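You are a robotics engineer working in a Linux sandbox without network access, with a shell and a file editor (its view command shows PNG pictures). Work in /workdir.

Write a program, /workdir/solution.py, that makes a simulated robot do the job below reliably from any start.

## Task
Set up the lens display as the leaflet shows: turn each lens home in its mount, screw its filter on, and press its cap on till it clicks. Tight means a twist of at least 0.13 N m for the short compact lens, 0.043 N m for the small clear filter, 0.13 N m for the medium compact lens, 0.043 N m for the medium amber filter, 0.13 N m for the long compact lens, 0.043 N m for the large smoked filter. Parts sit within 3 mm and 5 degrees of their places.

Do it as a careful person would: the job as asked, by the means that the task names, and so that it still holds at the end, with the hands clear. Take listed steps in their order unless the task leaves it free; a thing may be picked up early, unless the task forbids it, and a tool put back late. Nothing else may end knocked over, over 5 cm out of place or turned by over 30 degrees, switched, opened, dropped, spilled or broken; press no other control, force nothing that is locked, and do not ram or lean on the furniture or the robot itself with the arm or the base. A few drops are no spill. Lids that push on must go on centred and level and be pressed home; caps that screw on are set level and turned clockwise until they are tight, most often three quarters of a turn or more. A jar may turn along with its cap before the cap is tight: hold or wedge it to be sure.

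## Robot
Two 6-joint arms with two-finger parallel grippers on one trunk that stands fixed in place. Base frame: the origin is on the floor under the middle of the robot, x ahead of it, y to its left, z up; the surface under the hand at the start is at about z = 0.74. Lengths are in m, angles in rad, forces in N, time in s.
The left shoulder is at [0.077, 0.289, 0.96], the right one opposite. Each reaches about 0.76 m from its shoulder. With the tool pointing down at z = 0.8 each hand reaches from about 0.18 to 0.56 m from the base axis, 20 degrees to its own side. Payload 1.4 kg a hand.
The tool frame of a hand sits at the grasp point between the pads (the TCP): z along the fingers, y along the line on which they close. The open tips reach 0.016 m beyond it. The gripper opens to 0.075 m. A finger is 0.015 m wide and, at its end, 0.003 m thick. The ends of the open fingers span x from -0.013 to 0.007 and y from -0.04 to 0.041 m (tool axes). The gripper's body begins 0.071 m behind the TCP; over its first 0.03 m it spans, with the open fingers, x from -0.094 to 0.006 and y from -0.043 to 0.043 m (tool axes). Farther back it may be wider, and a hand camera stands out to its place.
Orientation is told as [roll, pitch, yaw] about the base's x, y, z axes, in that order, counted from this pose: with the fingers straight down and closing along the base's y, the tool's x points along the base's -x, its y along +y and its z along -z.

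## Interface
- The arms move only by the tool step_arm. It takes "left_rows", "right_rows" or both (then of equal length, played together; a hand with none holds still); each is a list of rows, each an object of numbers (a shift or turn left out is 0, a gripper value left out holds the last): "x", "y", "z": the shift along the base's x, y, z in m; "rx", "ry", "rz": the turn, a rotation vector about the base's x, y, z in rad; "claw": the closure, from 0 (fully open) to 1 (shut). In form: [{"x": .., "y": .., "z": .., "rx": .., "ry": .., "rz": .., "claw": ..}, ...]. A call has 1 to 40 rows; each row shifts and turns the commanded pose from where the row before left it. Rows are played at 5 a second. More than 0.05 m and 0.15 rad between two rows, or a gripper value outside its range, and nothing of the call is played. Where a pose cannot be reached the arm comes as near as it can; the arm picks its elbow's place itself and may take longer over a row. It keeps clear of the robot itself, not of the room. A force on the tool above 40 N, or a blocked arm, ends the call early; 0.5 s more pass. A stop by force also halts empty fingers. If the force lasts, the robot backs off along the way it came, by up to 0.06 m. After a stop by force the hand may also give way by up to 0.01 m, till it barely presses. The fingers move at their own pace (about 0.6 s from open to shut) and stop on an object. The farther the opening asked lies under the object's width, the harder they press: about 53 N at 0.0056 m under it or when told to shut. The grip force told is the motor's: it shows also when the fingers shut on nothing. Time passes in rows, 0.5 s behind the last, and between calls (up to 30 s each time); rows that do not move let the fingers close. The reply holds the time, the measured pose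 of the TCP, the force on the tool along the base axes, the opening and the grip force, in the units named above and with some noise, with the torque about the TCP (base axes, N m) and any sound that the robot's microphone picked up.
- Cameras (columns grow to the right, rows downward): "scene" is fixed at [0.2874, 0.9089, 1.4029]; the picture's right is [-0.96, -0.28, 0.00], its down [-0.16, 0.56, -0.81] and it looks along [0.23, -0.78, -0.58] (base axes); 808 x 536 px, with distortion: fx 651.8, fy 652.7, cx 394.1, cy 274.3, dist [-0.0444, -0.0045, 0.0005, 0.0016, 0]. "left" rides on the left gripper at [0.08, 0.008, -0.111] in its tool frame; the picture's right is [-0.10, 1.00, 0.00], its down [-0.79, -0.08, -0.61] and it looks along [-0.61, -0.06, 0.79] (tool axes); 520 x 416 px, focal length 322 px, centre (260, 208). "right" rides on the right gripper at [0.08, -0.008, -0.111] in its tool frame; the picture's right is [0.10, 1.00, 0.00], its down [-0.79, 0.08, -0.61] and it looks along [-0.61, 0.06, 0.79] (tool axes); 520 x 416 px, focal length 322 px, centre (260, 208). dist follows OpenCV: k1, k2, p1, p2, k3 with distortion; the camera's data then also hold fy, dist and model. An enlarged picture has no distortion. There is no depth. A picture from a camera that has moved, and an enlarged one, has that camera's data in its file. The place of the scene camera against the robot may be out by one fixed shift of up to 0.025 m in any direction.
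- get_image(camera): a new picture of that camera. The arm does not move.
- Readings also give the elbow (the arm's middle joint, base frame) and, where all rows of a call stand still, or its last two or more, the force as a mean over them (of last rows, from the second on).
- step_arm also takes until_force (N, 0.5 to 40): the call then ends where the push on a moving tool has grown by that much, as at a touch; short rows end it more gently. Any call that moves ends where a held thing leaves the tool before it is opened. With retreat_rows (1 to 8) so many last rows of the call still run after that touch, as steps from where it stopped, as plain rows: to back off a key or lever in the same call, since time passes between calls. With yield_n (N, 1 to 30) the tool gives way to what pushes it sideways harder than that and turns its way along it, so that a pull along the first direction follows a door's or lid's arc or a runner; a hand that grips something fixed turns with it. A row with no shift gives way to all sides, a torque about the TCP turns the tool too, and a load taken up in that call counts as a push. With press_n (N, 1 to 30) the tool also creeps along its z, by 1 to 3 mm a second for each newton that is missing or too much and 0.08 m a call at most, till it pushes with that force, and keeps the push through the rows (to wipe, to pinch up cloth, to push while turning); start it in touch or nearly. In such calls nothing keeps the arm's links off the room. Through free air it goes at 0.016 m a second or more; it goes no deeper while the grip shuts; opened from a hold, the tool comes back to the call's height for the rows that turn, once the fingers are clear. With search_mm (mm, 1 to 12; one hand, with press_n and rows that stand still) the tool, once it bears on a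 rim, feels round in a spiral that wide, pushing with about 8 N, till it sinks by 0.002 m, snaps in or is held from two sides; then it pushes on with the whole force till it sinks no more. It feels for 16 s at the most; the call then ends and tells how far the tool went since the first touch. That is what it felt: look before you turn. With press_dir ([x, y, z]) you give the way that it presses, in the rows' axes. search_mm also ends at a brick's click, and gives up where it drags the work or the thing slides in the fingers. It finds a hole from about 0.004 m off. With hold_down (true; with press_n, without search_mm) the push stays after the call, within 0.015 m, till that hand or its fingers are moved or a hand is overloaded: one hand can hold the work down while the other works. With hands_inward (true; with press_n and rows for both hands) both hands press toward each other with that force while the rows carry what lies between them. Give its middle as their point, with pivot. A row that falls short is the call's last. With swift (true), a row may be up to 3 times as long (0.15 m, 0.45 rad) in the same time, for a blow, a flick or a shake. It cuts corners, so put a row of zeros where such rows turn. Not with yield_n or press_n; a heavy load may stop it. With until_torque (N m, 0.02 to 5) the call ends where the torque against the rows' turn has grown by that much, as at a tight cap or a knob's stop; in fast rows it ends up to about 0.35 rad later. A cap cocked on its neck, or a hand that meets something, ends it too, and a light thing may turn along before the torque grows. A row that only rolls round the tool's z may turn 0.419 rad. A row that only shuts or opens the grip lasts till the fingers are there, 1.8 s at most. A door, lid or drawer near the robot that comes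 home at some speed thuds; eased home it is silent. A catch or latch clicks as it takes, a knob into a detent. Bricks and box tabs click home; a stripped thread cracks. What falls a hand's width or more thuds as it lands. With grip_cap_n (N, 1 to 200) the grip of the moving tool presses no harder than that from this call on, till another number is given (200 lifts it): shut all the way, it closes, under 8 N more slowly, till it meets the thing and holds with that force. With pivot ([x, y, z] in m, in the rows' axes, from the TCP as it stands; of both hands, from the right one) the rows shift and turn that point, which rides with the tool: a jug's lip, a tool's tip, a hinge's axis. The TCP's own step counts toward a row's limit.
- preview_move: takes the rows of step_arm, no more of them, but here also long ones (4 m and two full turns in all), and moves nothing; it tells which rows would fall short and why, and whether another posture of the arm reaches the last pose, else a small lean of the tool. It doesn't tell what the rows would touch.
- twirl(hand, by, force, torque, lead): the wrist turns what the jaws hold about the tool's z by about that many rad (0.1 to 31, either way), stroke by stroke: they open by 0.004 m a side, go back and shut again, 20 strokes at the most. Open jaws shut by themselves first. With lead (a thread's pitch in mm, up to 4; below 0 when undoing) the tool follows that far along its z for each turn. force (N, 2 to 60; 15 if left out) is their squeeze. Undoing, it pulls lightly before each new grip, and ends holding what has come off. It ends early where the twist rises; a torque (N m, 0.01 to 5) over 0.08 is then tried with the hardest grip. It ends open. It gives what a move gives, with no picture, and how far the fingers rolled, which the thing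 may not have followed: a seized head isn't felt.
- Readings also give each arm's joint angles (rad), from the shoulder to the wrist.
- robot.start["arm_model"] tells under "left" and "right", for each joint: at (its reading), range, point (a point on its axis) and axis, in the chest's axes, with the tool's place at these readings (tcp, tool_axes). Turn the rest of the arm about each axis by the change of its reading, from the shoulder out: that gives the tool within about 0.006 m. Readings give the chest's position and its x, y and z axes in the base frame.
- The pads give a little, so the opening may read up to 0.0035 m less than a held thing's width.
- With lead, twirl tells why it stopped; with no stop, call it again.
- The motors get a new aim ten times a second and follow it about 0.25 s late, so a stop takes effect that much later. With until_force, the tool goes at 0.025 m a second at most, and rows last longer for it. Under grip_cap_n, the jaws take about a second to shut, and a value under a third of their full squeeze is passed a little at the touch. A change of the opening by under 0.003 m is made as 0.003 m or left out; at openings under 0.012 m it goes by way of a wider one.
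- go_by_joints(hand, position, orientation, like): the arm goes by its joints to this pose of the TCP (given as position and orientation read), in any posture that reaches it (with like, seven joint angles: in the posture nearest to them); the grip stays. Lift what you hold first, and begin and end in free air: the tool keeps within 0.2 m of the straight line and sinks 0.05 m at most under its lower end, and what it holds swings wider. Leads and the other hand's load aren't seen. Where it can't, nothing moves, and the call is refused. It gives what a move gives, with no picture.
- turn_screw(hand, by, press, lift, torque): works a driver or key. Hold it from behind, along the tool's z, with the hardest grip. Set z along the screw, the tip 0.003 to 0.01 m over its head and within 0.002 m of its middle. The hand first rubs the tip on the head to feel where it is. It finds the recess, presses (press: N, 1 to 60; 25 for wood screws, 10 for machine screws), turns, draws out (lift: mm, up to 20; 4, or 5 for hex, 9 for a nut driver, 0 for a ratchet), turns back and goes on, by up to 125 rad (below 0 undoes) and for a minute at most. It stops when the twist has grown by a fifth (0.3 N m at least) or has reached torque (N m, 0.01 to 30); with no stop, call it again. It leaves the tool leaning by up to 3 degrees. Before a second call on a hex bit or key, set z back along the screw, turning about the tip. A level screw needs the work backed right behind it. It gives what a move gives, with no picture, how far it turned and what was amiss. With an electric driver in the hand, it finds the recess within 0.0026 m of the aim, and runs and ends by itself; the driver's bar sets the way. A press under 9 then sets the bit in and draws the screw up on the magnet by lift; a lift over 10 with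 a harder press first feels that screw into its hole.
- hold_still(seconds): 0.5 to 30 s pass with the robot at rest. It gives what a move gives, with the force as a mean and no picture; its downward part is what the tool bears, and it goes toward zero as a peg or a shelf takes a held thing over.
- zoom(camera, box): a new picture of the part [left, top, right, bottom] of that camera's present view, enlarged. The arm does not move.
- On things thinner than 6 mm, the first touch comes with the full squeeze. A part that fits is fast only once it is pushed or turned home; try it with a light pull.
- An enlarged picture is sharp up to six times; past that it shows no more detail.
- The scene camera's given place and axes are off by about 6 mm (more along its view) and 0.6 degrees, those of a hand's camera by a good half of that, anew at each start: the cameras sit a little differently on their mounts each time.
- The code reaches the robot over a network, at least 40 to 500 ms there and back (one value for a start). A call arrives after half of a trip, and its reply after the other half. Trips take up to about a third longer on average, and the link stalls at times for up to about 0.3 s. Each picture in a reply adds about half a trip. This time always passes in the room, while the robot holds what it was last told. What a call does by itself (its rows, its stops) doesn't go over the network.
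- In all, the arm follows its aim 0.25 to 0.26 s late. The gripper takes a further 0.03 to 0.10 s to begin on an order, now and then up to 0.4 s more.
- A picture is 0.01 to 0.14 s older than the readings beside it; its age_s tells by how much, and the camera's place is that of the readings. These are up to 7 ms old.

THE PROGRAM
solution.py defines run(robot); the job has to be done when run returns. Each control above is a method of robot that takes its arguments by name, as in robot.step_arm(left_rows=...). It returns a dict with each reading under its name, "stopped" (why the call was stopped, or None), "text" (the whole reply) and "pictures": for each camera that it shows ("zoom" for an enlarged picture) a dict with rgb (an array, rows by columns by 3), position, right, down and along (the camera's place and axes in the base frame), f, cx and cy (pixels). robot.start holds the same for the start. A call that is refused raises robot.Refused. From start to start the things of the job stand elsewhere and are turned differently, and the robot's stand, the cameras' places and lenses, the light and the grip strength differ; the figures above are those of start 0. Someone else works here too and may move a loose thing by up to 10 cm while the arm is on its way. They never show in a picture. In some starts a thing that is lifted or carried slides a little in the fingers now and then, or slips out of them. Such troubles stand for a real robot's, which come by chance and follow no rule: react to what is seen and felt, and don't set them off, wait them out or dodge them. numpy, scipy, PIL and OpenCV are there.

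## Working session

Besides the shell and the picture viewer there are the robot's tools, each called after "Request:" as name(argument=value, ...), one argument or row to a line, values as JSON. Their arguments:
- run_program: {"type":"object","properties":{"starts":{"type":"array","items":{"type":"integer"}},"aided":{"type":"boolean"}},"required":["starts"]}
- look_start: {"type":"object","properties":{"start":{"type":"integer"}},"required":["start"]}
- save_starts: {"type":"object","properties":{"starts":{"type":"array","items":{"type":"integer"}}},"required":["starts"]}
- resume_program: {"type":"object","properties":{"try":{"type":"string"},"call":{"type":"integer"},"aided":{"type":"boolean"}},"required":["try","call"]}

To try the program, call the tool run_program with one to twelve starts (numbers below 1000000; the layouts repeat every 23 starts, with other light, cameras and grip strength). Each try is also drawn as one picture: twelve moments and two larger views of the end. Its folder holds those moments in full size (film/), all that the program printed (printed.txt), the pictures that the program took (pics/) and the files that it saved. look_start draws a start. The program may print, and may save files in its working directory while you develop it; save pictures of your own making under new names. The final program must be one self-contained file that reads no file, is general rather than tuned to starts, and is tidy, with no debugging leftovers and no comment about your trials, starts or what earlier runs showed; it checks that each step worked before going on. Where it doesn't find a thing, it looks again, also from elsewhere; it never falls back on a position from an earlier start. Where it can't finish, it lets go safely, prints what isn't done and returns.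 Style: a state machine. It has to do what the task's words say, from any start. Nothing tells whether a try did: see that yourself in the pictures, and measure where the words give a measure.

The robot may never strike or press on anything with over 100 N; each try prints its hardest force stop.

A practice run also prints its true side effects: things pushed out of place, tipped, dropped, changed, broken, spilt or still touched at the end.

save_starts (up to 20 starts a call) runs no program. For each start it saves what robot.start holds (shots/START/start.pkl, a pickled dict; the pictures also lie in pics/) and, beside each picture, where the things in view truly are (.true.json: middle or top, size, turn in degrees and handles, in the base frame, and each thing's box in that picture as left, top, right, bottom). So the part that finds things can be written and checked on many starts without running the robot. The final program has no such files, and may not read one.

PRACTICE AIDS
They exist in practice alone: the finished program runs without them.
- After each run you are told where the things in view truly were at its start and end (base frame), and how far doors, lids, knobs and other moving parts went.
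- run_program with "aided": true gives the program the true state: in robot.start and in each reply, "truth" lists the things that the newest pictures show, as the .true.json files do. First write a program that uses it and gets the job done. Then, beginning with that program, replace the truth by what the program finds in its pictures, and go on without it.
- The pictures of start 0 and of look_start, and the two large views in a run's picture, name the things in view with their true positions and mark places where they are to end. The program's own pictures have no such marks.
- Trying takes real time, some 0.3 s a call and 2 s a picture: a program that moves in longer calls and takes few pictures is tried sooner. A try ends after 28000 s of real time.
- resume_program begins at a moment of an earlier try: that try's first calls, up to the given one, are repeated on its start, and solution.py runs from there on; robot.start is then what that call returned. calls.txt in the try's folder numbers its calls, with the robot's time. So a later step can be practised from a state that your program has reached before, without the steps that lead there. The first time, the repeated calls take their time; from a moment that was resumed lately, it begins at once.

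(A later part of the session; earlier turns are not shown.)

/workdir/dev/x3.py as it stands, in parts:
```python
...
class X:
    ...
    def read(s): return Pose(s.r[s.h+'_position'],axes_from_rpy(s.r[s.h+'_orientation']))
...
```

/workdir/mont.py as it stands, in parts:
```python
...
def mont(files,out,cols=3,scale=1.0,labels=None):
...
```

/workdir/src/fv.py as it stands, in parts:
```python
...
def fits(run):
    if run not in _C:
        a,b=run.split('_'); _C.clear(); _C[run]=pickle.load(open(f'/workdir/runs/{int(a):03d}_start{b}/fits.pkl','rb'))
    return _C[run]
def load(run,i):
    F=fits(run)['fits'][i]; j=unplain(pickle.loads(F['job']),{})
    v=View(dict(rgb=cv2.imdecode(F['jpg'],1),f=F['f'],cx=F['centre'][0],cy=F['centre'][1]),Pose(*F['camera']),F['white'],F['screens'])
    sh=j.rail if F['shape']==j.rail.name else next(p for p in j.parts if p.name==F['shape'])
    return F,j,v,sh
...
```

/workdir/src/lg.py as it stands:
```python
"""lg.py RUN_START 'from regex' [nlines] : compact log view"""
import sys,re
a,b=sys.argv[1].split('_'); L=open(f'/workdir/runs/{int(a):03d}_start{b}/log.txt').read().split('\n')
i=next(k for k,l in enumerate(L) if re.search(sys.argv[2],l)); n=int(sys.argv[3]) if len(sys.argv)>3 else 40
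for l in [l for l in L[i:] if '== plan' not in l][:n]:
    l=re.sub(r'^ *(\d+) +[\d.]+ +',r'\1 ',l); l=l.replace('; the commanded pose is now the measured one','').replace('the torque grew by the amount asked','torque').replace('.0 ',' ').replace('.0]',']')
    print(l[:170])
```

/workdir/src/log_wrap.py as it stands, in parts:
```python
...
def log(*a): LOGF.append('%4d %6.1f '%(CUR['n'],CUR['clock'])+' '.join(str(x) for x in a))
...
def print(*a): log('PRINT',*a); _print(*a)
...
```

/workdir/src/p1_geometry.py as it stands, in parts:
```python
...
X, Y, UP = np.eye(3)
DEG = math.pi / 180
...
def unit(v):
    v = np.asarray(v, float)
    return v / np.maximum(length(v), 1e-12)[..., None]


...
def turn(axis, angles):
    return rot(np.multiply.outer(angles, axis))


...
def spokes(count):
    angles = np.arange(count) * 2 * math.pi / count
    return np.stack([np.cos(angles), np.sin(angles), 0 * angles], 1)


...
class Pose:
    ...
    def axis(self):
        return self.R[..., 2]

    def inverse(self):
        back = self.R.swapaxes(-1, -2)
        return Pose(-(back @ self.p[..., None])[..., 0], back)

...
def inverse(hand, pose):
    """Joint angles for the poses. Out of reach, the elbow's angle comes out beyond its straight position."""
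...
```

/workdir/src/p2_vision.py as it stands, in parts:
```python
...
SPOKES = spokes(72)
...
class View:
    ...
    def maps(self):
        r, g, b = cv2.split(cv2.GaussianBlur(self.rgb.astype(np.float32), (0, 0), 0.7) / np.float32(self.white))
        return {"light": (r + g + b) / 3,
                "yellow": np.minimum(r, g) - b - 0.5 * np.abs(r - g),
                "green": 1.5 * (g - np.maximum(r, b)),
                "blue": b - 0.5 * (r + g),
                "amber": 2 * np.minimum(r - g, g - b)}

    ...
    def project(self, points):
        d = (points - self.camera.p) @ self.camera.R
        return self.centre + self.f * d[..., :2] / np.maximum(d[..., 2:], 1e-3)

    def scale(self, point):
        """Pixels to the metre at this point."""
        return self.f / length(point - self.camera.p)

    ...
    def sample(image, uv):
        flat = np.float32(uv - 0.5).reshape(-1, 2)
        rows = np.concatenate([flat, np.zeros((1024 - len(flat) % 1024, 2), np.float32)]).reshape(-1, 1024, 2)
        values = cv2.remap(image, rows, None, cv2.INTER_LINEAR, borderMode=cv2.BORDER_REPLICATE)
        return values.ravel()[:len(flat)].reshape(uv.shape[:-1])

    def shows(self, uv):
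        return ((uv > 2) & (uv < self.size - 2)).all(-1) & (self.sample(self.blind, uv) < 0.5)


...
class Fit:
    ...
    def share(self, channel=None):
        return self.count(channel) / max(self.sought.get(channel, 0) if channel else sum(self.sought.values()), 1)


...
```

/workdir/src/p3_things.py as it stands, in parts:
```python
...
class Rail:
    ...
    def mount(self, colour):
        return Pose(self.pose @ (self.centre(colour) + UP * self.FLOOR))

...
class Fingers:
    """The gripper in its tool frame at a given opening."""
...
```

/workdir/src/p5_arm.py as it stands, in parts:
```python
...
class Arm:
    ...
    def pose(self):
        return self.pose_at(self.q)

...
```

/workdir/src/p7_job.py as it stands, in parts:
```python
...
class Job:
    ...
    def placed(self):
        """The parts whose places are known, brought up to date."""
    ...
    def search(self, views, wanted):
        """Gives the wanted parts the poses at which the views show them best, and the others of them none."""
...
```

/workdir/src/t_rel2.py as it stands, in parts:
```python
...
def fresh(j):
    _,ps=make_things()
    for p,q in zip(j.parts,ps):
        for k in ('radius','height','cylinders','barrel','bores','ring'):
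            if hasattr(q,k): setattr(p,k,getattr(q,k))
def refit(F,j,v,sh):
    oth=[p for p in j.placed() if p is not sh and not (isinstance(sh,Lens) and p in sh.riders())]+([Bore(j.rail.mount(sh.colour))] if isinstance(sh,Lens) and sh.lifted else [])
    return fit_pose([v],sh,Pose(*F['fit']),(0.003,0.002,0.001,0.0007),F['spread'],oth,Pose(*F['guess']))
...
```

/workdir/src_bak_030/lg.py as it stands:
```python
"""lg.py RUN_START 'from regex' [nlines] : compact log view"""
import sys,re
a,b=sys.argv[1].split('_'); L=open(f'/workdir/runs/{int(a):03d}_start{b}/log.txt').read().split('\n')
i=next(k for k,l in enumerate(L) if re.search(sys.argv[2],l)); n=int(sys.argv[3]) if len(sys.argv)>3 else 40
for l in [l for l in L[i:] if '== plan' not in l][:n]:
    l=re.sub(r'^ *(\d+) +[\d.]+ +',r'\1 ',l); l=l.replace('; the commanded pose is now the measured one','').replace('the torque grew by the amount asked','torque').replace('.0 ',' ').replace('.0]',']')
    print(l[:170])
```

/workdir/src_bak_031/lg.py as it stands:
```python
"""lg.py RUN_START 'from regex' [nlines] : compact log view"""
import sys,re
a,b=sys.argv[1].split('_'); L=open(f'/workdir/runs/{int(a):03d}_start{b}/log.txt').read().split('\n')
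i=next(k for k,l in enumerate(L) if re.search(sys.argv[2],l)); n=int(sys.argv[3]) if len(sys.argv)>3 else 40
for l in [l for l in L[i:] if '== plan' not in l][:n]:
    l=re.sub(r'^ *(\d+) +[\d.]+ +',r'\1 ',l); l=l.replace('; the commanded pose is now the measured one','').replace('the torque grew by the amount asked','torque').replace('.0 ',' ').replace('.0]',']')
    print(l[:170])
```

```bash
cd /workdir/src; cat t_rel2.py | head -50; cat > t20.py <<'E'
from t_rel2 import *
import re
for run in sys.argv[1:]:
    d=glob.glob('/workdir/runs/%03d_start%s'%(int(run.split('_')[0]),run.split('_')[1]))[0]
    L=open(d+'/log.txt').read().split('\n'); n=0
    for i,l in enumerate(L):
        m=re.search(r'match#(\d+) (\w+ cap) held OK',l)
        if not m: continue
        rest=[]
        for x in L[i+1:]:
            if re.search(r'== (insert|next_part|recover|plan|withdraw)',x): break
            rest.append(x)
        txt='\n'.join(rest)
        if 'press_on' not in txt: continue
        n+=1
        if n>12: break
        F,j,v,sh=load(run,int(m[1])); fresh(j); f=refit(F,j,v,sh)
        tool=v.camera@j.arm.mount.inverse()
        pts=tool@Fingers(j.arm.gap).placed(np.concatenate([Fingers.END,Fingers.BACK[:1]]),1)
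        bite=-(f.pose.inverse()@pts)[:,2].min()
        snap=re.search(r"heard: snap.*\n(?:.*press \[.*?(-\d+)\.\])?",txt)
        tru=re.search(r'press_on.*true (\[.*?\])',txt)
        print(run,m[2],'lean %.0f'%(math.acos(-tool.axis[2])/DEG),'bite %.1f'%(bite*1000),tru[1] if tru else '','SNAP %s'%snap[1] if snap else '-', re.findall(r'press \[.*?(-\d+)\.\]',txt)[-1:])
E
python t20.py 31_10 31_16 31_20 31_22 32_0 32_1 32_5 32_6 32_8 32_9 32_14 32_18 2>&1 | tail -90
```

```text
from fv import *
from collections import defaultdict
np.set_printoptions(precision=1,suppress=True,linewidth=200,sign=' ')
N=NAMES
def fresh(j):
    _,ps=make_things()
    for p,q in zip(j.parts,ps):
        for k in ('radius','height','cylinders','barrel','bores','ring'):
            if hasattr(q,k): setattr(p,k,getattr(q,k))
def refit(F,j,v,sh):
    oth=[p for p in j.placed() if p is not sh and not (isinstance(sh,Lens) and p in sh.riders())]+([Bore(j.rail.mount(sh.colour))] if isinstance(sh,Lens) and sh.lifted else [])
    return fit_pose([v],sh,Pose(*F['fit']),(0.003,0.002,0.001,0.0007),F['spread'],oth,Pose(*F['guess']))
def table(runs,tweak=None,show=False):
  D=defaultdict(list)
  for run in runs:
    FF=fits(run)['fits']; hd=None
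    for i,F in enumerate(FF):
        if F['kind']!='match': continue
        F,j,v,sh=load(run,i); a=j.arm; p=j.part
        if a.held is None or p.seated or not F['ok']: continue
        fresh(j)
        if tweak: tweak(j)
        f=refit(F,j,v,sh); fit=f.pose
        if sh is p: hold=a.pose.inverse()@fit; hs=f.share(); continue
        t=F['truth']
        held=a.pose@hold@(UP*-p.height/2)-np.array(t[N[p.name]]['centre'])
        lens=p.lens()
        if sh is j.rail:
            end=FF[-1]['truth'][N[p.name]]['centre']; seat=fit@(j.rail.centre(p.colour)+UP*(Rail.FLOOR+p.height/2))-end
        else: seat=fit@(UP*-lens.height/2)-np.array(t[N[lens.name]]['centre'])
        ray=unit(a.pose.p-v.camera.p); out=unit(ray*[1,1,0]); side=np.cross(UP,out); B=np.array([out,side,UP])
        D[p.name,F['reach']].append([*B@(seat-held)*1000,hs*100,f.share()*100])
        if show: print(p.name,F['reach'],run,i,np.array(D[p.name,F['reach']][-1]))
  for k in sorted(D): print('%-14s %.3f'%k,len(D[k]),np.mean(D[k],0),np.std(D[k],0)[:3])
if __name__=='__main__': table(sys.argv[1:])
31_10 small cap lean 30 bite 5.4 [598.0 85.0 809.0] SNAP -7 ['-10']
31_10 medium cap lean 40 bite 6.4 [515.0 124.0 824.0] SNAP -13 ['-16']
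31_10 large cap lean 5 bite 5.2 [432.0 163.0 847.0] SNAP -13 ['-16']
31_16 small cap lean 15 bite 5.1 [387.0 75.0 811.0] - ['-19']
31_16 small cap lean 14 bite 4.8 [385.0 75.0 810.0] - ['-19']
31_16 small cap lean 10 bite 4.7 [385.0 75.0 810.0] - ['-19']
31_16 small cap lean 7 bite 5.3 [382.0 75.0 810.0] - ['-19']
31_20 medium cap lean 19 bite 6.8 [467.0 73.0 823.0] SNAP -10 ['-13']
31_20 large cap lean 35 bite 4.7 [459.0 165.0 847.0] SNAP -10 ['-13']
31_22 medium cap lean 20 bite 7.8 [400.0 95.0 824.0] SNAP -19 ['-19']
31_22 large cap lean 10 bite 4.5 [309.0 96.0 849.0] SNAP -19 ['-19']
32_0 small cap lean 5 bite 5.0 [290.0 83.0 809.0] SNAP -10 ['-13']
32_0 medium cap lean 14 bite 7.4 [381.0 85.0 823.0] - ['-19']
32_0 medium cap lean 15 bite 7.6 [381.0 85.0 823.0] - ['-19']
32_0 medium cap lean 13 bite 7.5 [381.0 85.0 823.0] - ['-19']
32_0 medium cap lean 14 bite 7.5 [382.0 86.0 824.0] - ['-19']
32_0 medium cap lean 1 bite 6.0 [382.0 86.0 823.0] - ['-19']
32_0 medium cap lean 1 bite 5.9 [385.0 86.0 824.0] - ['-19']
32_0 medium cap lean 0 bite 6.1 [381.0 86.0 823.0] - ['-19']
32_0 medium cap lean 1 bite 6.2 [381.0 86.0 823.0] - ['-19']
32_0 medium cap lean 0 bite 7.1 [382.0 86.0 824.0] - ['-19']
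32_0 medium cap lean 1 bite 7.2 [382.0 86.0 824.0] - ['-19']
32_0 medium cap lean 0 bite 7.2 [382.0 86.0 824.0] - ['-19']
32_1 small cap lean 34 bite 4.4 [612.0 -49.0 809.0] SNAP -10 ['-13']
32_1 medium cap lean 30 bite 6.6 [558.0 26.0 823.0] - ['-19']
32_1 medium cap lean 31 bite 6.8 [558.0 26.0 823.0] - ['-19']
32_1 medium cap lean 31 bite 6.8 [558.0 25.0 823.0] SNAP -19 ['-19']
32_1 large cap lean 35 bite 7.1 [506.0 101.0 848.0] - ['-19']
32_1 large cap lean 35 bite 7.1 [506.0 101.0 848.0] - ['-19']
32_1 large cap lean 35 bite 7.2 [506.0 101.0 848.0] - ['-16']
32_1 large cap lean 36 bite 7.2 [506.0 101.0 848.0] - ['-16']
32_1 large cap lean 15 bite 7.2 [506.0 101.0 848.0] SNAP -16 ['-19']
32_5 small cap lean 9 bite 6.2 [267.0 129.0 809.0] SNAP -10 ['-13']
32_5 medium cap lean 25 bite 5.9 [354.0 160.0 823.0] SNAP -13 ['-16']
32_5 large cap lean 9 bite 6.4 [441.0 190.0 849.0] SNAP -16 ['-19']
32_6 small cap lean 25 bite 7.3 [421.0 129.0 809.0] SNAP -16 ['-19']
32_6 medium cap lean 40 bite 6.9 [510.0 151.0 823.0] - ['-16']
32_6 medium cap lean 40 bite 6.8 [511.0 151.0 823.0] - ['-16']
32_6 medium cap lean 40 bite 7.1 [510.0 151.0 824.0] - ['-13']
32_6 medium cap lean 40 bite 6.9 [512.0 153.0 824.0] - ['-13']
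32_8 small cap lean 35 bite 5.9 [567.0 31.0 809.0] SNAP -10 ['-13']
32_8 medium cap lean 20 bite 6.1 [476.0 18.0 823.0] SNAP -16 ['-19']
32_8 large cap lean 5 bite 8.4 [377.0 -2.0 856.0] - ['-19']
32_8 large cap lean 9 bite 9.8 [379.0 -1.0 856.0] - ['-19']
32_8 large cap lean 10 bite 9.8 [377.0 -3.0 856.0] - ['-19']
32_8 large cap lean 10 bite 10.3 [380.0 0.0 856.0] - ['-19']
32_9 small cap lean 30 bite 6.5 [427.0 137.0 809.0] SNAP -16 ['-19']
32_9 medium cap lean 40 bite 5.8 [515.0 110.0 825.0] SNAP -13 ['-13']
32_9 large cap lean 34 bite 9.9 [602.0 84.0 851.0] - ['-19']
32_9 large cap lean 33 bite 9.8 [603.0 83.0 850.0] SNAP -19 ['-19']
32_14 small cap lean 20 bite 6.4 [449.0 42.0 809.0] - ['-19']
32_14 small cap lean 20 bite 6.3 [449.0 42.0 809.0] SNAP -19 ['-19']
32_14 large cap lean 39 bite 12.1 [628.0 88.0 852.0] - ['-16']
32_14 large cap lean 39 bite 12.0 [628.0 88.0 852.0] - ['-16']
32_14 large cap lean 39 bite 12.0 [625.0 89.0 849.0] - ['-13']
32_14 large cap lean 37 bite 12.0 [625.0 93.0 852.0] - ['-16']
32_18 small cap lean 10 bite 6.1 [418.0 27.0 809.0] - ['-19']
32_18 small cap lean 10 bite 6.2 [419.0 27.0 809.0] - ['-19']
32_18 small cap lean 9 bite 6.2 [418.0 27.0 809.0] - ['-19']
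32_18 small cap lean 9 bite 6.1 [419.0 27.0 809.0] - ['-19']
32_18 small cap lean 10 bite 6.8 [419.0 27.0 809.0] - ['-19']
32_18 small cap lean 7 bite 6.9 [418.0 27.0 810.0] - ['-19']
32_18 small cap lean 9 bite 6.0 [418.0 27.0 809.0] - ['-19']
32_18 small cap lean 10 bite 6.7 [418.0 27.0 809.0] SNAP -16 ['-19']
32_18 medium cap lean 25 bite 6.6 [510.0 34.0 824.0] - ['-19']
32_18 medium cap lean 24 bite 6.9 [510.0 34.0 824.0] - ['-19']
32_18 medium cap lean 24 bite 6.5 [510.0 34.0 824.0] - ['-19']
32_18 medium cap lean 25 bite 6.0 [510.0 34.0 823.0] - ['-19']
```

```bash
cd /workdir/src; python sm.py 32 - 'filter|lens'
```

```text
0 short lens 174-256 fPIT 63 [61, 2]
0 medium lens 256-354 fPIT 66 [63, 3]
0 long lens 354-697 fRRRRPP!fRPPDPIT 62 [61, 1]
0 clear filter 697-827 PIT 729 [-175, 113, 180, 164, 81, 6]
0 amber filter 827-970 PIT 738 [-180, 91, 112, 134, 179, 41, 1]
0 smoked filter 970-1135 PIT 726 [150, 121, 179, -180, 94, 2]
1 short lens 184-315 fPDPIT 64 [63, 1]
1 medium lens 315-586 fRRPfPDPDPIT 64 [63, 1]
1 long lens 586-741 fPDPIT 64 [62, 2]
1 clear filter 741-955 PIT 743 [80, 80, 80, 64, 80, 79, 80, 80, 79, 36, 5]
1 amber filter 955-1175 PIT 739 [80, 80, 80, 80, 79, 80, 80, 80, 80, 19, 1]
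1 smoked filter 1175-1312 PIT 315 [130, 46, 130, 9]
5 short lens 161-267 fPIT 64 [63, 1]
5 medium lens 267-358 fPIwIT 62 [61, 1]
5 long lens 358-550 fRPDPDPIT 61 [60, 1]
5 clear filter 550-686 PIT 727 [170, 170, 166, 170, 50, 1]
5 amber filter 686-792 PIT 720 [180, 180, 180, 179, 1]
5 smoked filter 792-866 PIT 4 [4]
6 short lens 182-287 fPIT 69 [65, 4]
6 medium lens 287-391 fPIT 65 [64, 1]
6 long lens 391-523 fPDPIT 63 [62, 1]
6 clear filter 523-645 PIT 739 [148, 179, 180, 72, 159, 1]
6 amber filter 645-790 PIT 724 [180, 24, 35, -179, -180, 123, 1]
6 smoked filter 790-1004 PIT 760 [20, 100, 100, 100, 100, 99, 100, 99, 40, 2]
8 short lens 156-328 fPDPIT 63 [61, 2]
8 medium lens 328-437 fPIT 64 [61, 3]
8 long lens 437-634 fPDPIwIT 65 [63, 2]
8 clear filter 634-854 PIT 723 [75, 75, 75, 33, 63, 74, 74, 75, 75, 75, 27, 2]
8 amber filter 854-988 PIT 723 [125, 125, 125, 125, 126, 92, 5]
8 smoked filter 988-1131 PIT 742 [25, -176, 99, 23, -175, -175, 40, 1]
9 short lens 186-274 fPIT 64 [61, 3]
9 medium lens 274-388 fPIT 63 [62, 1]
9 long lens 388-627 fPDPI!DPIT 63 [62, 1]
9 clear filter 627-769 PIT 721 [163, 179, 179, 144, 47, 9]
9 amber filter 769-873 PIT 7 [7]
9 smoked filter 873-1098 PDPIT 724 [80, 79, 79, 80, 80, 80, 80, 80, 79, 7]
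14 short lens 160-297 fPIwIT 63 [61, 2]
14 medium lens 297-527 f!f!f!f!f!f!f!f!f!f!
14 long lens 527-1164 fPDP!fP!fP!fP!fP!fP!fP!fPDPIT 68 [65, 3]
14 clear filter 1164-1300 PIT 719 [14, 179, -180, 123, 150, 64, 9]
14 smoked filter 1300-1529 PPDPIT 719 [80, 80, 80, 79, 79, 80, 79, 79, 80, 3]
18 short lens 158-263 fPIT 64 [62, 2]
18 medium lens 263-368 fPIT 64 [62, 2]
18 long lens 368-994 fRRRRR!fPDPDPI!DP<LEFT>!fPI!DFfPI!DFfPIT 63 [59, 4]
18 clear filter 994-1154 PIT 724 [32, -176, -175, -176, 136, 3]
18 amber filter 1154-1301 PIT 730 [19, 109, 110, 110, 110, 110, 110, 49, 3]
18 smoked filter 1301-1440 PIT 90 [19, 69, 2]
```

```bash
cd /workdir/src; f(){ python lg.py $1 "$2" $3 | grep -v "still moving" | cut -c1-200; echo; }; f 32_5 '== tighten smoked' 28; f 32_9 '== tighten amber' 28; f 32_18 '== tighten smoked' 42; f 32_1 '== tighten smoked' 45; f 32_8 '== pick large cap' 50
```

```text
839 == tighten smoked filter left [439 194.1 839.1] true [440 190 840] tilt 0 yaw -1.0
849 match#53 long lens  OK 0.96 131 d [-0.2 -1.4 -0.2] tilt 0.2
858 match#54 long lens  OK 0.96 133 d [-0.4 -1.9 0.5] tilt 0.2
860 settle [1.5 1.2 7.4] -> [-0.4 0.1 -0.3] rot 0.3 calls 2
861 grip [54] 16.6 moved [-0.3 -0.3 -0.5]
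863 ! stopped in row 3 (left hand): torque []
863 stroke 4 of -180 lean 0 off [-1.3 -3.6 -0.5] T [-0.24, -0.61, -0.1] F [-0.4, 0.1, 2] gap [54]
866 == next_part smoked filter left [438.3 190.9 839.3] true [440 190 840] tilt 0 yaw -6.0
866 move right lean 10 cost 0.1 seat spots 72
866 == pick small cap left [462.5 -134.3 751.5] true [456 -127 759] tilt 0 yaw -77.0
871 match#55 small cap  OK 0.93 82 d [-8.6 5.6 1.7] tilt 0.2
872 settle [0.3 -0 0.3] -> [0.3 -0 0.3] rot 0.2 calls 0
874 match#56 small cap  OK 0.94 93 d [-0.2 0.1 0.8] tilt 0.1
878 settle [-2.6 -0.8 3] -> [0.3 -0.4 -0.3] rot 0.1 calls 4
879 grip [40.3] 32.6 moved [0 0.2 -0]
880 == insert small cap right [453.7 -128.5 754] true [453 -128 802] tilt 1 yaw -77.0

846 == tighten amber filter left [517.4 110.9 814.7] true [515 110 816] tilt 0 yaw 6.0
856 match#46 medium lens  OK 0.91 201 d [2 2.9 0.2] tilt 0.3
865 match#47 medium lens  OK 0.97 150 d [-0.1 -0.2 0.2] tilt 0.4
867 settle [1.6 0.6 8.1] -> [0.3 0.6 -0.8] rot 0.2 calls 2
868 grip [47.8] 16.4 moved [-1.2 -0 1.6]
870 ! stopped in row 3 (left hand): torque []
870 stroke 7 of 170 lean 10 off [-4.5 -5.6 0.9] T [0.13, 0.18, -0.05] F [0.1, -0.5, -1.5] gap [47.8]
873 == next_part amber filter left [519.3 113.5 815.1] true [515 110 816] tilt 0 yaw 0.0
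873 move right lean 10 cost 2.9 [480 -60 749.5][0. 0. 1.] spots 78
873 == pick smoked filter left [443.8 -279.1 754.4] true [433 -264 759] tilt 0 yaw -24.0
878 match#48 smoked filter  OK 0.96 77 d [-6.7 13.5 3] tilt 0.3
879 settle [1.5 -0.1 1.7] -> [1.5 -0.1 1.7] rot 0.3 calls 0
881 match#49 smoked filter  OK 0.96 77 d [-0.3 -0.1 -0.2] tilt 0.4
882 settle [0.3 -0.4 5.9] -> [0.6 0.7 0.2] rot 0.3 calls 1
883 grip [53.6] 33.6 moved [-0.8 -1.3 -0.7]
884 == set_down smoked filter right [436.7 -265.7 757.2] true [430 -265 804] tilt 1 yaw -24.0

1370 == tighten smoked filter right [607.4 41.7 839] true [602 41 840] tilt 0 yaw 2.0
1382 match#78 long lens  OK 0.92 175 d [1.6 -0.5 0.4] tilt 0.9
1391 match#79 long lens  OK 0.87 172 d [2 1.6 0.5] tilt 0.9
1393 settle [-6.5 1.7 4] -> [-0 -1.4 -0.3] rot 0.3 calls 2
1394 grip [57] 21.1 moved [-1.9 -0.5 -4.1]
1401 settle [-1.8 -1.8 -5.7] -> [-0.4 -0.3 -0.7] rot 0.3 calls 6
1402 grip [53.4] 18.2 moved [-4.2 -0.1 -1.3]
1404 ! stopped in row 5 (left hand): torque []
1404 stroke 19 of 70 lean 44 off [-10.7 -6 -2.6] T [0.15, 0.04, -0.02] F [2.1, 0.2, -3.6] gap [53.4]
1417 settle [-0.5 0.6 1.7] -> [-1.2 -0.4 -0.2] rot 0.2 calls 10
1418 grip [53.4] 15.9 moved [0.6 -1.7 1.6]
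1420 stroke 69 of 70 lean 45 off [0.1 -1.5 -0.6] T [-0.05, 0.21, 0.02] F [-1.4, 0.1, 3] gap [53.4]
1434 settle [-1 0.4 1.8] -> [0.8 -0.3 -0.3] rot 0.4 calls 11
1435 grip [53.5] 20.1 moved [-1.3 -0.6 -1.4]
1437 ! stopped in row 2 (left hand): torque []
1437 stroke 2 of 70 lean 45 off [-4.8 -9.2 -2.4] T [0.13, 0.02, -0.08] F [-0.8, 0.7, 0.1] gap [53.4]
1440 == next_part smoked filter left [611 42.8 839.8] true [602 41 840] tilt 0 yaw -91.0
1440 move right lean 10 cost 0.1 seat spots 58
1440 == pick small cap left [521.3 -216.8 751.7] true [507 -215 759] tilt 0 yaw -92.0
1444 sync moved [-0.2 2 0.2] lead [ 0.4  0.6 -0.3 -0.  -0.2  0.3] [ 0.2  0.7 -0.4  0.1 -0.2  0.2]
1445 match#80 small cap  OK 0.87 77 d [-8.4 2.3 5] tilt 0.4
1446 settle [-1.8 -0.6 -4.5] -> [-1.8 -0.6 -4.5] rot 0.7 calls 0
1448 match#81 small cap  OK 0.90 88 d [-0 0.1 0.3] tilt 0.8
1450 settle [-1.1 -0.1 3.5] -> [0.2 0.2 -0.1] rot 0.3 calls 2
1451 grip [40.4] 29.6 moved [-0.1 0 -0.3]
1452 == insert small cap right [513 -214.4 756.9] true [503 -216 801] tilt 1 yaw -92.0
1462 match#82 small cap held OK 0.99 73 d [-0.2 -0.7 0.2] tilt 0.7
1466 match#83 short lens  OK 0.88 107 d [-0.6 -1.5 -0.6] tilt 0.3

1254 == tighten smoked filter right [508.5 101.5 841.2] true [506 101 840] tilt 0 yaw -12.0
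1266 match#59 long lens  OK 0.91 228 d [2.5 -0.7 -2.9] tilt 0.8
1275 match#60 long lens  OK 0.94 231 d [1 2.2 0.4] tilt 0.8
1279 settle [-0.1 -2.1 8.8] -> [-0.4 0.9 0.3] rot 0.3 calls 4
1280 grip [53.7] 19.5 moved [0.6 -0.7 2.8]
1282 stroke 130 of 130 lean 20 off [-0.4 -3 1.7] T [0.01, 0.1, 0.01] F [-1.4, -0.8, 5.3] gap [53.7]
1287 settle [-0.8 1.1 0.8] -> [0.8 0.2 0.4] rot 0.4 calls 2
1288 grip [53.7] 18.7 moved [-0.3 -0.1 0.1]
1290 ! stopped in row 11 (left hand): torque []
1290 stroke 46 of 130 lean 20 off [-2.3 -4.5 0.1] T [0.12, -0.01, -0.04] F [-0.8, 0.3, 0.6] gap [53.7]
1295 settle [-1.4 0.8 1.6] -> [0.3 0.6 0.2] rot 0.5 calls 2
1296 grip [56] 18.5 moved [-0 -0.9 -1.9]
1299 settle [0.2 -0.4 -3.3] -> [-0.7 0.8 -0.2] rot 0.5 calls 2
1300 grip [53.7] 19 moved [0.8 -0.7 1.1]
1302 stroke 130 of 130 lean 20 off [-0.5 -2.5 -0.3] T [-0.01, -0.17, 0.03] F [-0.9, -0.3, 4.3] gap [53.7]
1306 settle [-1 0.3 1.4] -> [-0.2 0.4 0.5] rot 0.5 calls 1
1307 grip [53.7] 19.2 moved [1.1 -0.4 -1.3]
1309 ! stopped in row 3 (left hand): torque []
1309 stroke 9 of 131 lean 20 off [-2.3 -5.9 -1.3] T [0.27, 0.19, -0.03] F [-1.4, 0.2, -1.6] gap [53.7]
1312 == next_part smoked filter left [511.9 103 838.7] true [506 101 840] tilt 0 yaw 32.0
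1312 move right lean 35 cost 1.2 seat spots 87
1312 == pick small cap left [545.6 -308.2 753.1] true [538 -304 759] tilt 0 yaw -97.0
1324 match#61 small cap  OK 0.89 85 d [-7.2 3.3 4.8] tilt 0.3
1325 settle [0.4 -1.2 1.4] -> [0.4 -1.2 1.4] rot 0.2 calls 0
1334 match#62 small cap  OK 0.82 78 d [-1.1 -0.5 1.2] tilt 0.6
1334 settle [-1.4 -0.3 0.5] -> [-1.4 -0.3 0.5] rot 0.5 calls 0
1335 grip [40.3] 27.9 moved [2.7 -0 1.3]
1336 == insert small cap right [537.3 -305.4 759.1] true [534 -304 802] tilt 1 yaw -97.0

1246 == pick large cap right [515.1 -215.9 752.1] true [509 -216 759] tilt 0 yaw -76.0
1249 match#64 large cap  OK 0.84 74 d [8 -4.9 -11.8] tilt 1.5
1250 settle [0.2 1.2 1.5] -> [0.2 1.2 1.5] rot 0.3 calls 0
1252 match#65 large cap  OK 0.83 84 d [-1 1.2 5.8] tilt 2.6
1252 settle [-0.7 -0.7 -0.4] -> [-0.7 -0.7 -0.4] rot 0.2 calls 0
1253 grip [52.5] 33 moved [1.3 0.1 0.3]
1254 == insert large cap right [522 -219.6 746.1] true [508 -216 801] tilt 1 yaw -76.0
1264 match#66 large cap held OK 0.87 58 d [-2.8 -1 2.6] tilt 4.0
1273 match#67 long lens  OK 0.85 89 d [2.3 0.9 -1.4] tilt 0.8
1282 match#68 long lens  OK 0.87 89 d [-0.4 -0.7 0.3] tilt 0.8
1283 settle [-0.7 0.1 1] -> [-0.7 0.1 1] rot 0.1 calls 0
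1286 lower [-1.3 0.3 3.9] rot 0.2 calls 3 true [377 -2 856] tilt 4 yaw -36.0
1286 == press_on large cap right [385.9 3.7 858.9] true [377 -2 856] tilt 4 yaw -36.0
1287 press [-0. -0. -7.] moved [-0.7 0.4 -0.2] rot 0.2 F [-0.5, -1.3, 5.5] gap [52.5]
1288 press [ -0.  -0. -10.] moved [-0.9 0.7 -0.6] rot 0.2 F [-0.4, -0.3, 8.7] gap [52.5]
1289 press [ -0.  -0. -13.] moved [-1.2 0.7 -1.1] rot 0.4 F [-0.1, -0.1, 12.1] gap [52.5]
1290 press [ -0.  -0. -16.] moved [-1.7 1.2 -1.6] rot 0.5 F [1.2, -0.4, 15] gap [52.5]
1291 press [ -0.  -0. -19.] moved [-2.4 1.2 -2.9] rot 0.8 F [-1.0, 1.3, 16.4] gap [52.5]
1292 == withdraw large cap right [385.9 3.7 858.9] true [377 -2 855] tilt 3 yaw -36.0
1293 == insert large cap right [385.9 3.7 858.9] true [376 -3 873] tilt 3 yaw -36.0
1303 match#69 large cap held OK 0.84 68 d [-0.5 -0.1 0.3] tilt 1.6
1312 match#70 long lens  OK 0.90 94 d [0.3 0.2 0.2] tilt 0.8
1321 match#71 long lens  OK 0.88 88 d [-0 0.1 0] tilt 0.9
1323 settle [-0.5 0.5 1.3] -> [-0.3 0.2 1.2] rot 0.2 calls 1
1326 lower [-0.8 0.7 4.1] rot 0.2 calls 3 true [379 -1 856] tilt 5 yaw -36.0
1326 == press_on large cap right [385.8 2.8 858.1] true [379 -1 856] tilt 5 yaw -36.0
```

```bash
cd /workdir/src; f(){ python lg.py $1 "$2" $3 | grep -v "still moving" | cut -c1-200; echo; }; f 32_9 '== pick large cap' 14; f 32_14 '== pick large cap' 22; python fv.py 32_8:64,65,66,67
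```

```text
1230 == pick large cap right [418.1 -163.6 755.3] true [411 -155 759] tilt 0 yaw -31.0
1232 sync moved [-0.6 2.4 0.3] lead [ 0.3 -0.8 -0.4  0.7 -0.3  0.4] [-0.  -0.8 -0.4  0.2 -0.4  0.2]
1234 sync moved [1.3 -2.4 1.2] lead [ 0.1  0.7 -0.3 -0.9 -0.4 -0.3] [ 0.2  0.7 -0.5  0.1 -0.  -0.1]
1242 match#68 large cap  OK 0.91 87 d [-4.5 6.5 6.5] tilt 0.7
1243 settle [0.3 -0.3 -0.1] -> [0.3 -0.3 -0.1] rot 0.3 calls 0
1252 match#69 large cap  OK 0.87 82 d [1.5 1.4 0.4] tilt 0.7

1631 == pick large cap right [483.1 -196 747.5] true [477 -193 759] tilt 0 yaw -44.0
1643 match#92 large cap  OK 0.94 87 d [-1.7 -4.2 16.7] tilt 0.6
1644 settle [0.8 0.9 2.3] -> [0.8 0.9 2.3] rot 0.3 calls 0
1653 match#93 large cap  OK 0.77 70 d [-1.7 1.8 1] tilt 1.0
1660 settle [1.8 -1.3 4.9] -> [-0.9 -0.4 -0.5] rot 0.3 calls 7
1661 grip [53.5] 28.1 moved [-1.5 2.4 -6.4]
1662 == insert large cap left [479.8 -198.4 765.2] true [473 -191 796] tilt 1 yaw -43.0
1672 match#94 large cap held OK 0.90 57 d [-0 -0.4 1.1] tilt 0.7
```

View /workdir/v/a.png

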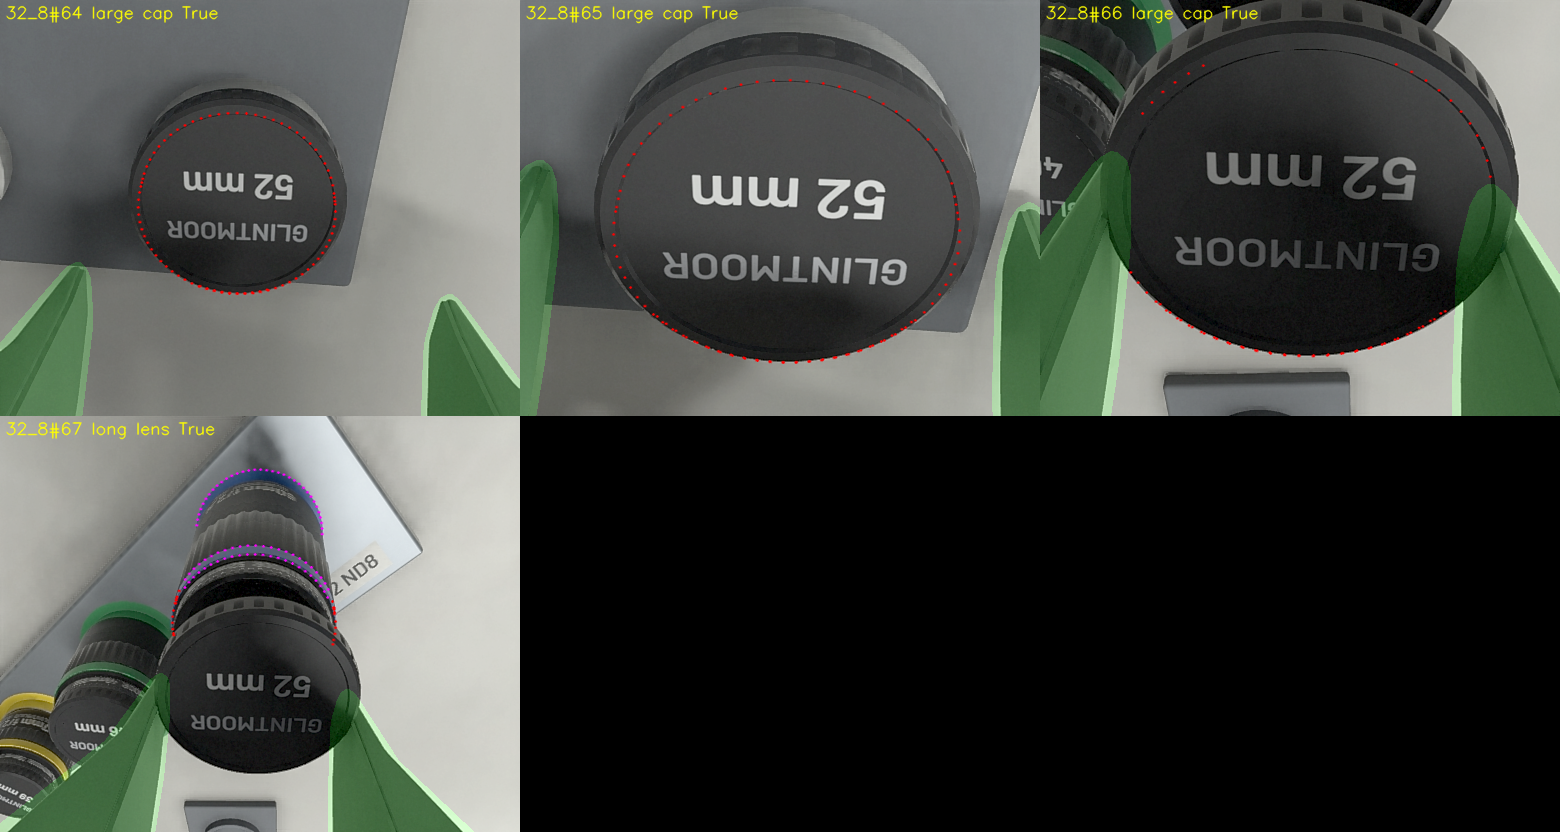

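```bash
cd /workdir/src; cat > t21.py <<'E'
from t_rel2 import *
from collections import defaultdict
D=defaultdict(list)
rs=np.arange(-0.007,0.0005,0.0001)
for run in sys.argv[1:]:
    FF=fits(run)['fits']; c=defaultdict(int)
    for i,F in enumerate(FF):
        if F['kind']!='match' or 'cap' not in F['shape'] or not F['ok']: continue
        c[F['shape']]+=1
        if c[F['shape']]>3: continue
        F,j,v,sh=load(run,i); fresh(j); f=refit(F,j,v,sh)
        if f.share()<0.85: continue
        eye=f.pose.inverse()@v.camera.p
        pts=(SPOKES[:,None]*(sh.radius+rs)[:,None]).reshape(-1,3)
        uv=v.project(f.pose@pts); val=v.sample(v.maps['light'],uv).reshape(72,-1); ok=v.shows(uv).reshape(72,-1).all(1)
        dip=(val[:,:-8]+val[:,8:])/2-val[:,4:-4]; rel=dip/(val[:,4:-4]+0.06)
        sel=(rs[4:-4]>-0.005)&(rs[4:-4]<-0.0015)
        k=rel[:,sel].argmax(1); r=rs[4:-4][sel][k]; s=rel[:,sel].max(1)
        g=ok&(s>0.05)
        if g.sum()<10: print(run,i,sh.name,'faint',g.sum()); continue
        near=SPOKES@unit(eye*[1,1,0])
        A=np.column_stack([np.ones(72),near,np.cross(UP,unit(eye*[1,1,0]))@SPOKES.T])[g]
        x=least_squares(lambda x:A@x-r[g]*1000,[-3,0,0],loss='cauchy',f_scale=0.1).x
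        print(run,i,sh.name,'scale %.0f'%(v.scale(f.pose.p)/1000),'n',g.sum(),'of',ok.sum(),'contrast %.2f'%np.median(s[g]),x.round(2).tolist())
E
python t21.py 32_0 32_5 32_9 32_18 31_10 2>&1 | tail -60
```

```text
32_0 58 small cap scale 4 n 68 of 72 contrast 0.21 [-3.18, -0.04, 0.09]
32_0 59 small cap scale 7 n 71 of 72 contrast 0.18 [-3.28, 0.04, 0.05]
32_0 60 small cap scale 8 n 50 of 50 contrast 0.23 [-2.39, -0.84, -0.1]
32_0 63 medium cap scale 4 n 66 of 72 contrast 0.14 [-3.38, 0.06, -0.05]
32_0 64 medium cap scale 7 n 60 of 72 contrast 0.24 [-3.21, -0.09, 0.08]
32_0 65 medium cap scale 8 n 50 of 50 contrast 0.36 [-1.79, -0.22, 0.02]
32_0 213 large cap scale 4 n 59 of 72 contrast 0.11 [-3.01, -0.32, -0.05]
32_0 214 large cap scale 7 n 58 of 72 contrast 0.13 [-3.33, 0.12, -0.05]
32_0 215 large cap scale 7 n 50 of 51 contrast 0.36 [-2.37, -0.87, 0.04]
32_5 55 small cap scale 4 n 65 of 72 contrast 0.17 [-3.38, 0.11, -0.03]
32_5 56 small cap scale 7 n 72 of 72 contrast 0.15 [-3.39, -0.02, -0.14]
32_5 57 small cap scale 8 n 49 of 49 contrast 0.51 [-3.53, 0.38, -0.0]
32_5 60 medium cap scale 4 n 64 of 72 contrast 0.23 [-2.94, -0.24, 0.35]
32_5 61 medium cap scale 7 n 70 of 72 contrast 0.15 [-3.28, -0.02, 0.03]
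32_5 62 medium cap scale 8 n 41 of 51 contrast 0.41 [-3.58, 0.72, 0.05]
32_5 65 large cap scale 4 n 65 of 72 contrast 0.15 [-3.29, 0.13, -0.01]
32_5 66 large cap scale 6 n 67 of 72 contrast 0.10 [-3.29, 0.11, -0.04]
32_5 67 large cap scale 7 n 46 of 52 contrast 0.22 [-2.44, -0.92, 0.03]
32_9 58 small cap scale 5 n 59 of 72 contrast 0.17 [-2.96, -0.13, 0.35]
32_9 59 small cap scale 8 n 64 of 72 contrast 0.22 [-3.17, 0.21, 0.07]
32_9 60 small cap scale 9 n 44 of 48 contrast 0.25 [-3.42, -0.14, 0.07]
32_9 64 medium cap scale 7 n 47 of 72 contrast 0.25 [-2.29, -0.56, 0.47]
32_9 65 medium cap scale 8 n 30 of 50 contrast 0.26 [-2.18, -0.47, 0.37]
32_9 68 large cap scale 5 n 58 of 72 contrast 0.12 [-2.42, -0.9, 0.04]
32_9 69 large cap scale 7 n 51 of 72 contrast 0.11 [-1.97, -0.38, 0.18]
32_18 80 small cap scale 4 n 62 of 72 contrast 0.13 [-3.34, 0.14, -0.07]
32_18 81 small cap scale 7 n 66 of 72 contrast 0.16 [-3.22, -0.07, 0.04]
32_18 82 small cap scale 8 n 48 of 48 contrast 0.30 [-2.31, -0.77, 0.07]
32_18 118 medium cap scale 4 n 69 of 72 contrast 0.20 [-2.79, -1.23, -0.1]
32_18 119 medium cap scale 7 n 72 of 72 contrast 0.22 [-2.49, -0.94, 0.26]
32_18 120 medium cap scale 8 n 49 of 50 contrast 0.18 [-2.67, -1.02, -0.53]
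32_18 139 large cap scale 7 n 64 of 72 contrast 0.15 [-3.42, -0.15, -0.07]
32_18 140 large cap scale 7 n 41 of 48 contrast 0.21 [-2.2, -0.49, 0.21]
31_10 65 medium cap scale 7 n 66 of 72 contrast 0.20 [-3.08, 0.85, 0.49]
31_10 66 medium cap scale 8 n 39 of 50 contrast 0.16 [-1.93, -0.14, 0.28]
31_10 69 large cap scale 4 n 69 of 72 contrast 0.11 [-3.32, 0.25, -0.04]
31_10 70 large cap scale 7 n 70 of 72 contrast 0.10 [-3.27, 0.32, 0.05]
31_10 71 large cap scale 7 n 53 of 53 contrast 0.27 [-2.15, -0.57, -0.2]
```

```bash
cd /workdir/src; cat > t22.py <<'E'
from t_rel2 import *
rs=np.arange(-0.007,0.003,0.00004)
ims=[];lab=[]
for a in sys.argv[1:]:
    run,idx=a.split(':')
    for i in idx.split(','):
        F,j,v,sh=load(run,int(i)); fresh(j); f=refit(F,j,v,sh)
        eye=f.pose.inverse()@v.camera.p; a0=math.atan2(eye[1],eye[0])
        S=spokes(500)@turn(UP,a0+math.pi/2).T
        uv=v.project(f.pose@(S[None]*(sh.radius+rs)[:,None,None]).reshape(-1,3))
        im=np.stack([v.sample(np.float32(v.rgb[...,c]),uv).reshape(len(rs),500) for c in range(3)],-1)
        im=np.uint8(np.clip(im/255,0,1)**0.5*255*1.0).copy()
        for r in (0,-0.001,-0.002,-0.003,-0.004):
            y=int(np.abs(rs-r).argmin()); im[y,::25]=(255,0,0)
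        ims.append(im); lab.append(run+' '+i)
mont(ims,'../v/a.png',3,1.0,lab)
E
python t22.py 32_0:59,60,64,65,214,215 32_5:56,57,66,67 32_18:119,120 32_9:69 31_10:70,71
```

```text
(no output)
```

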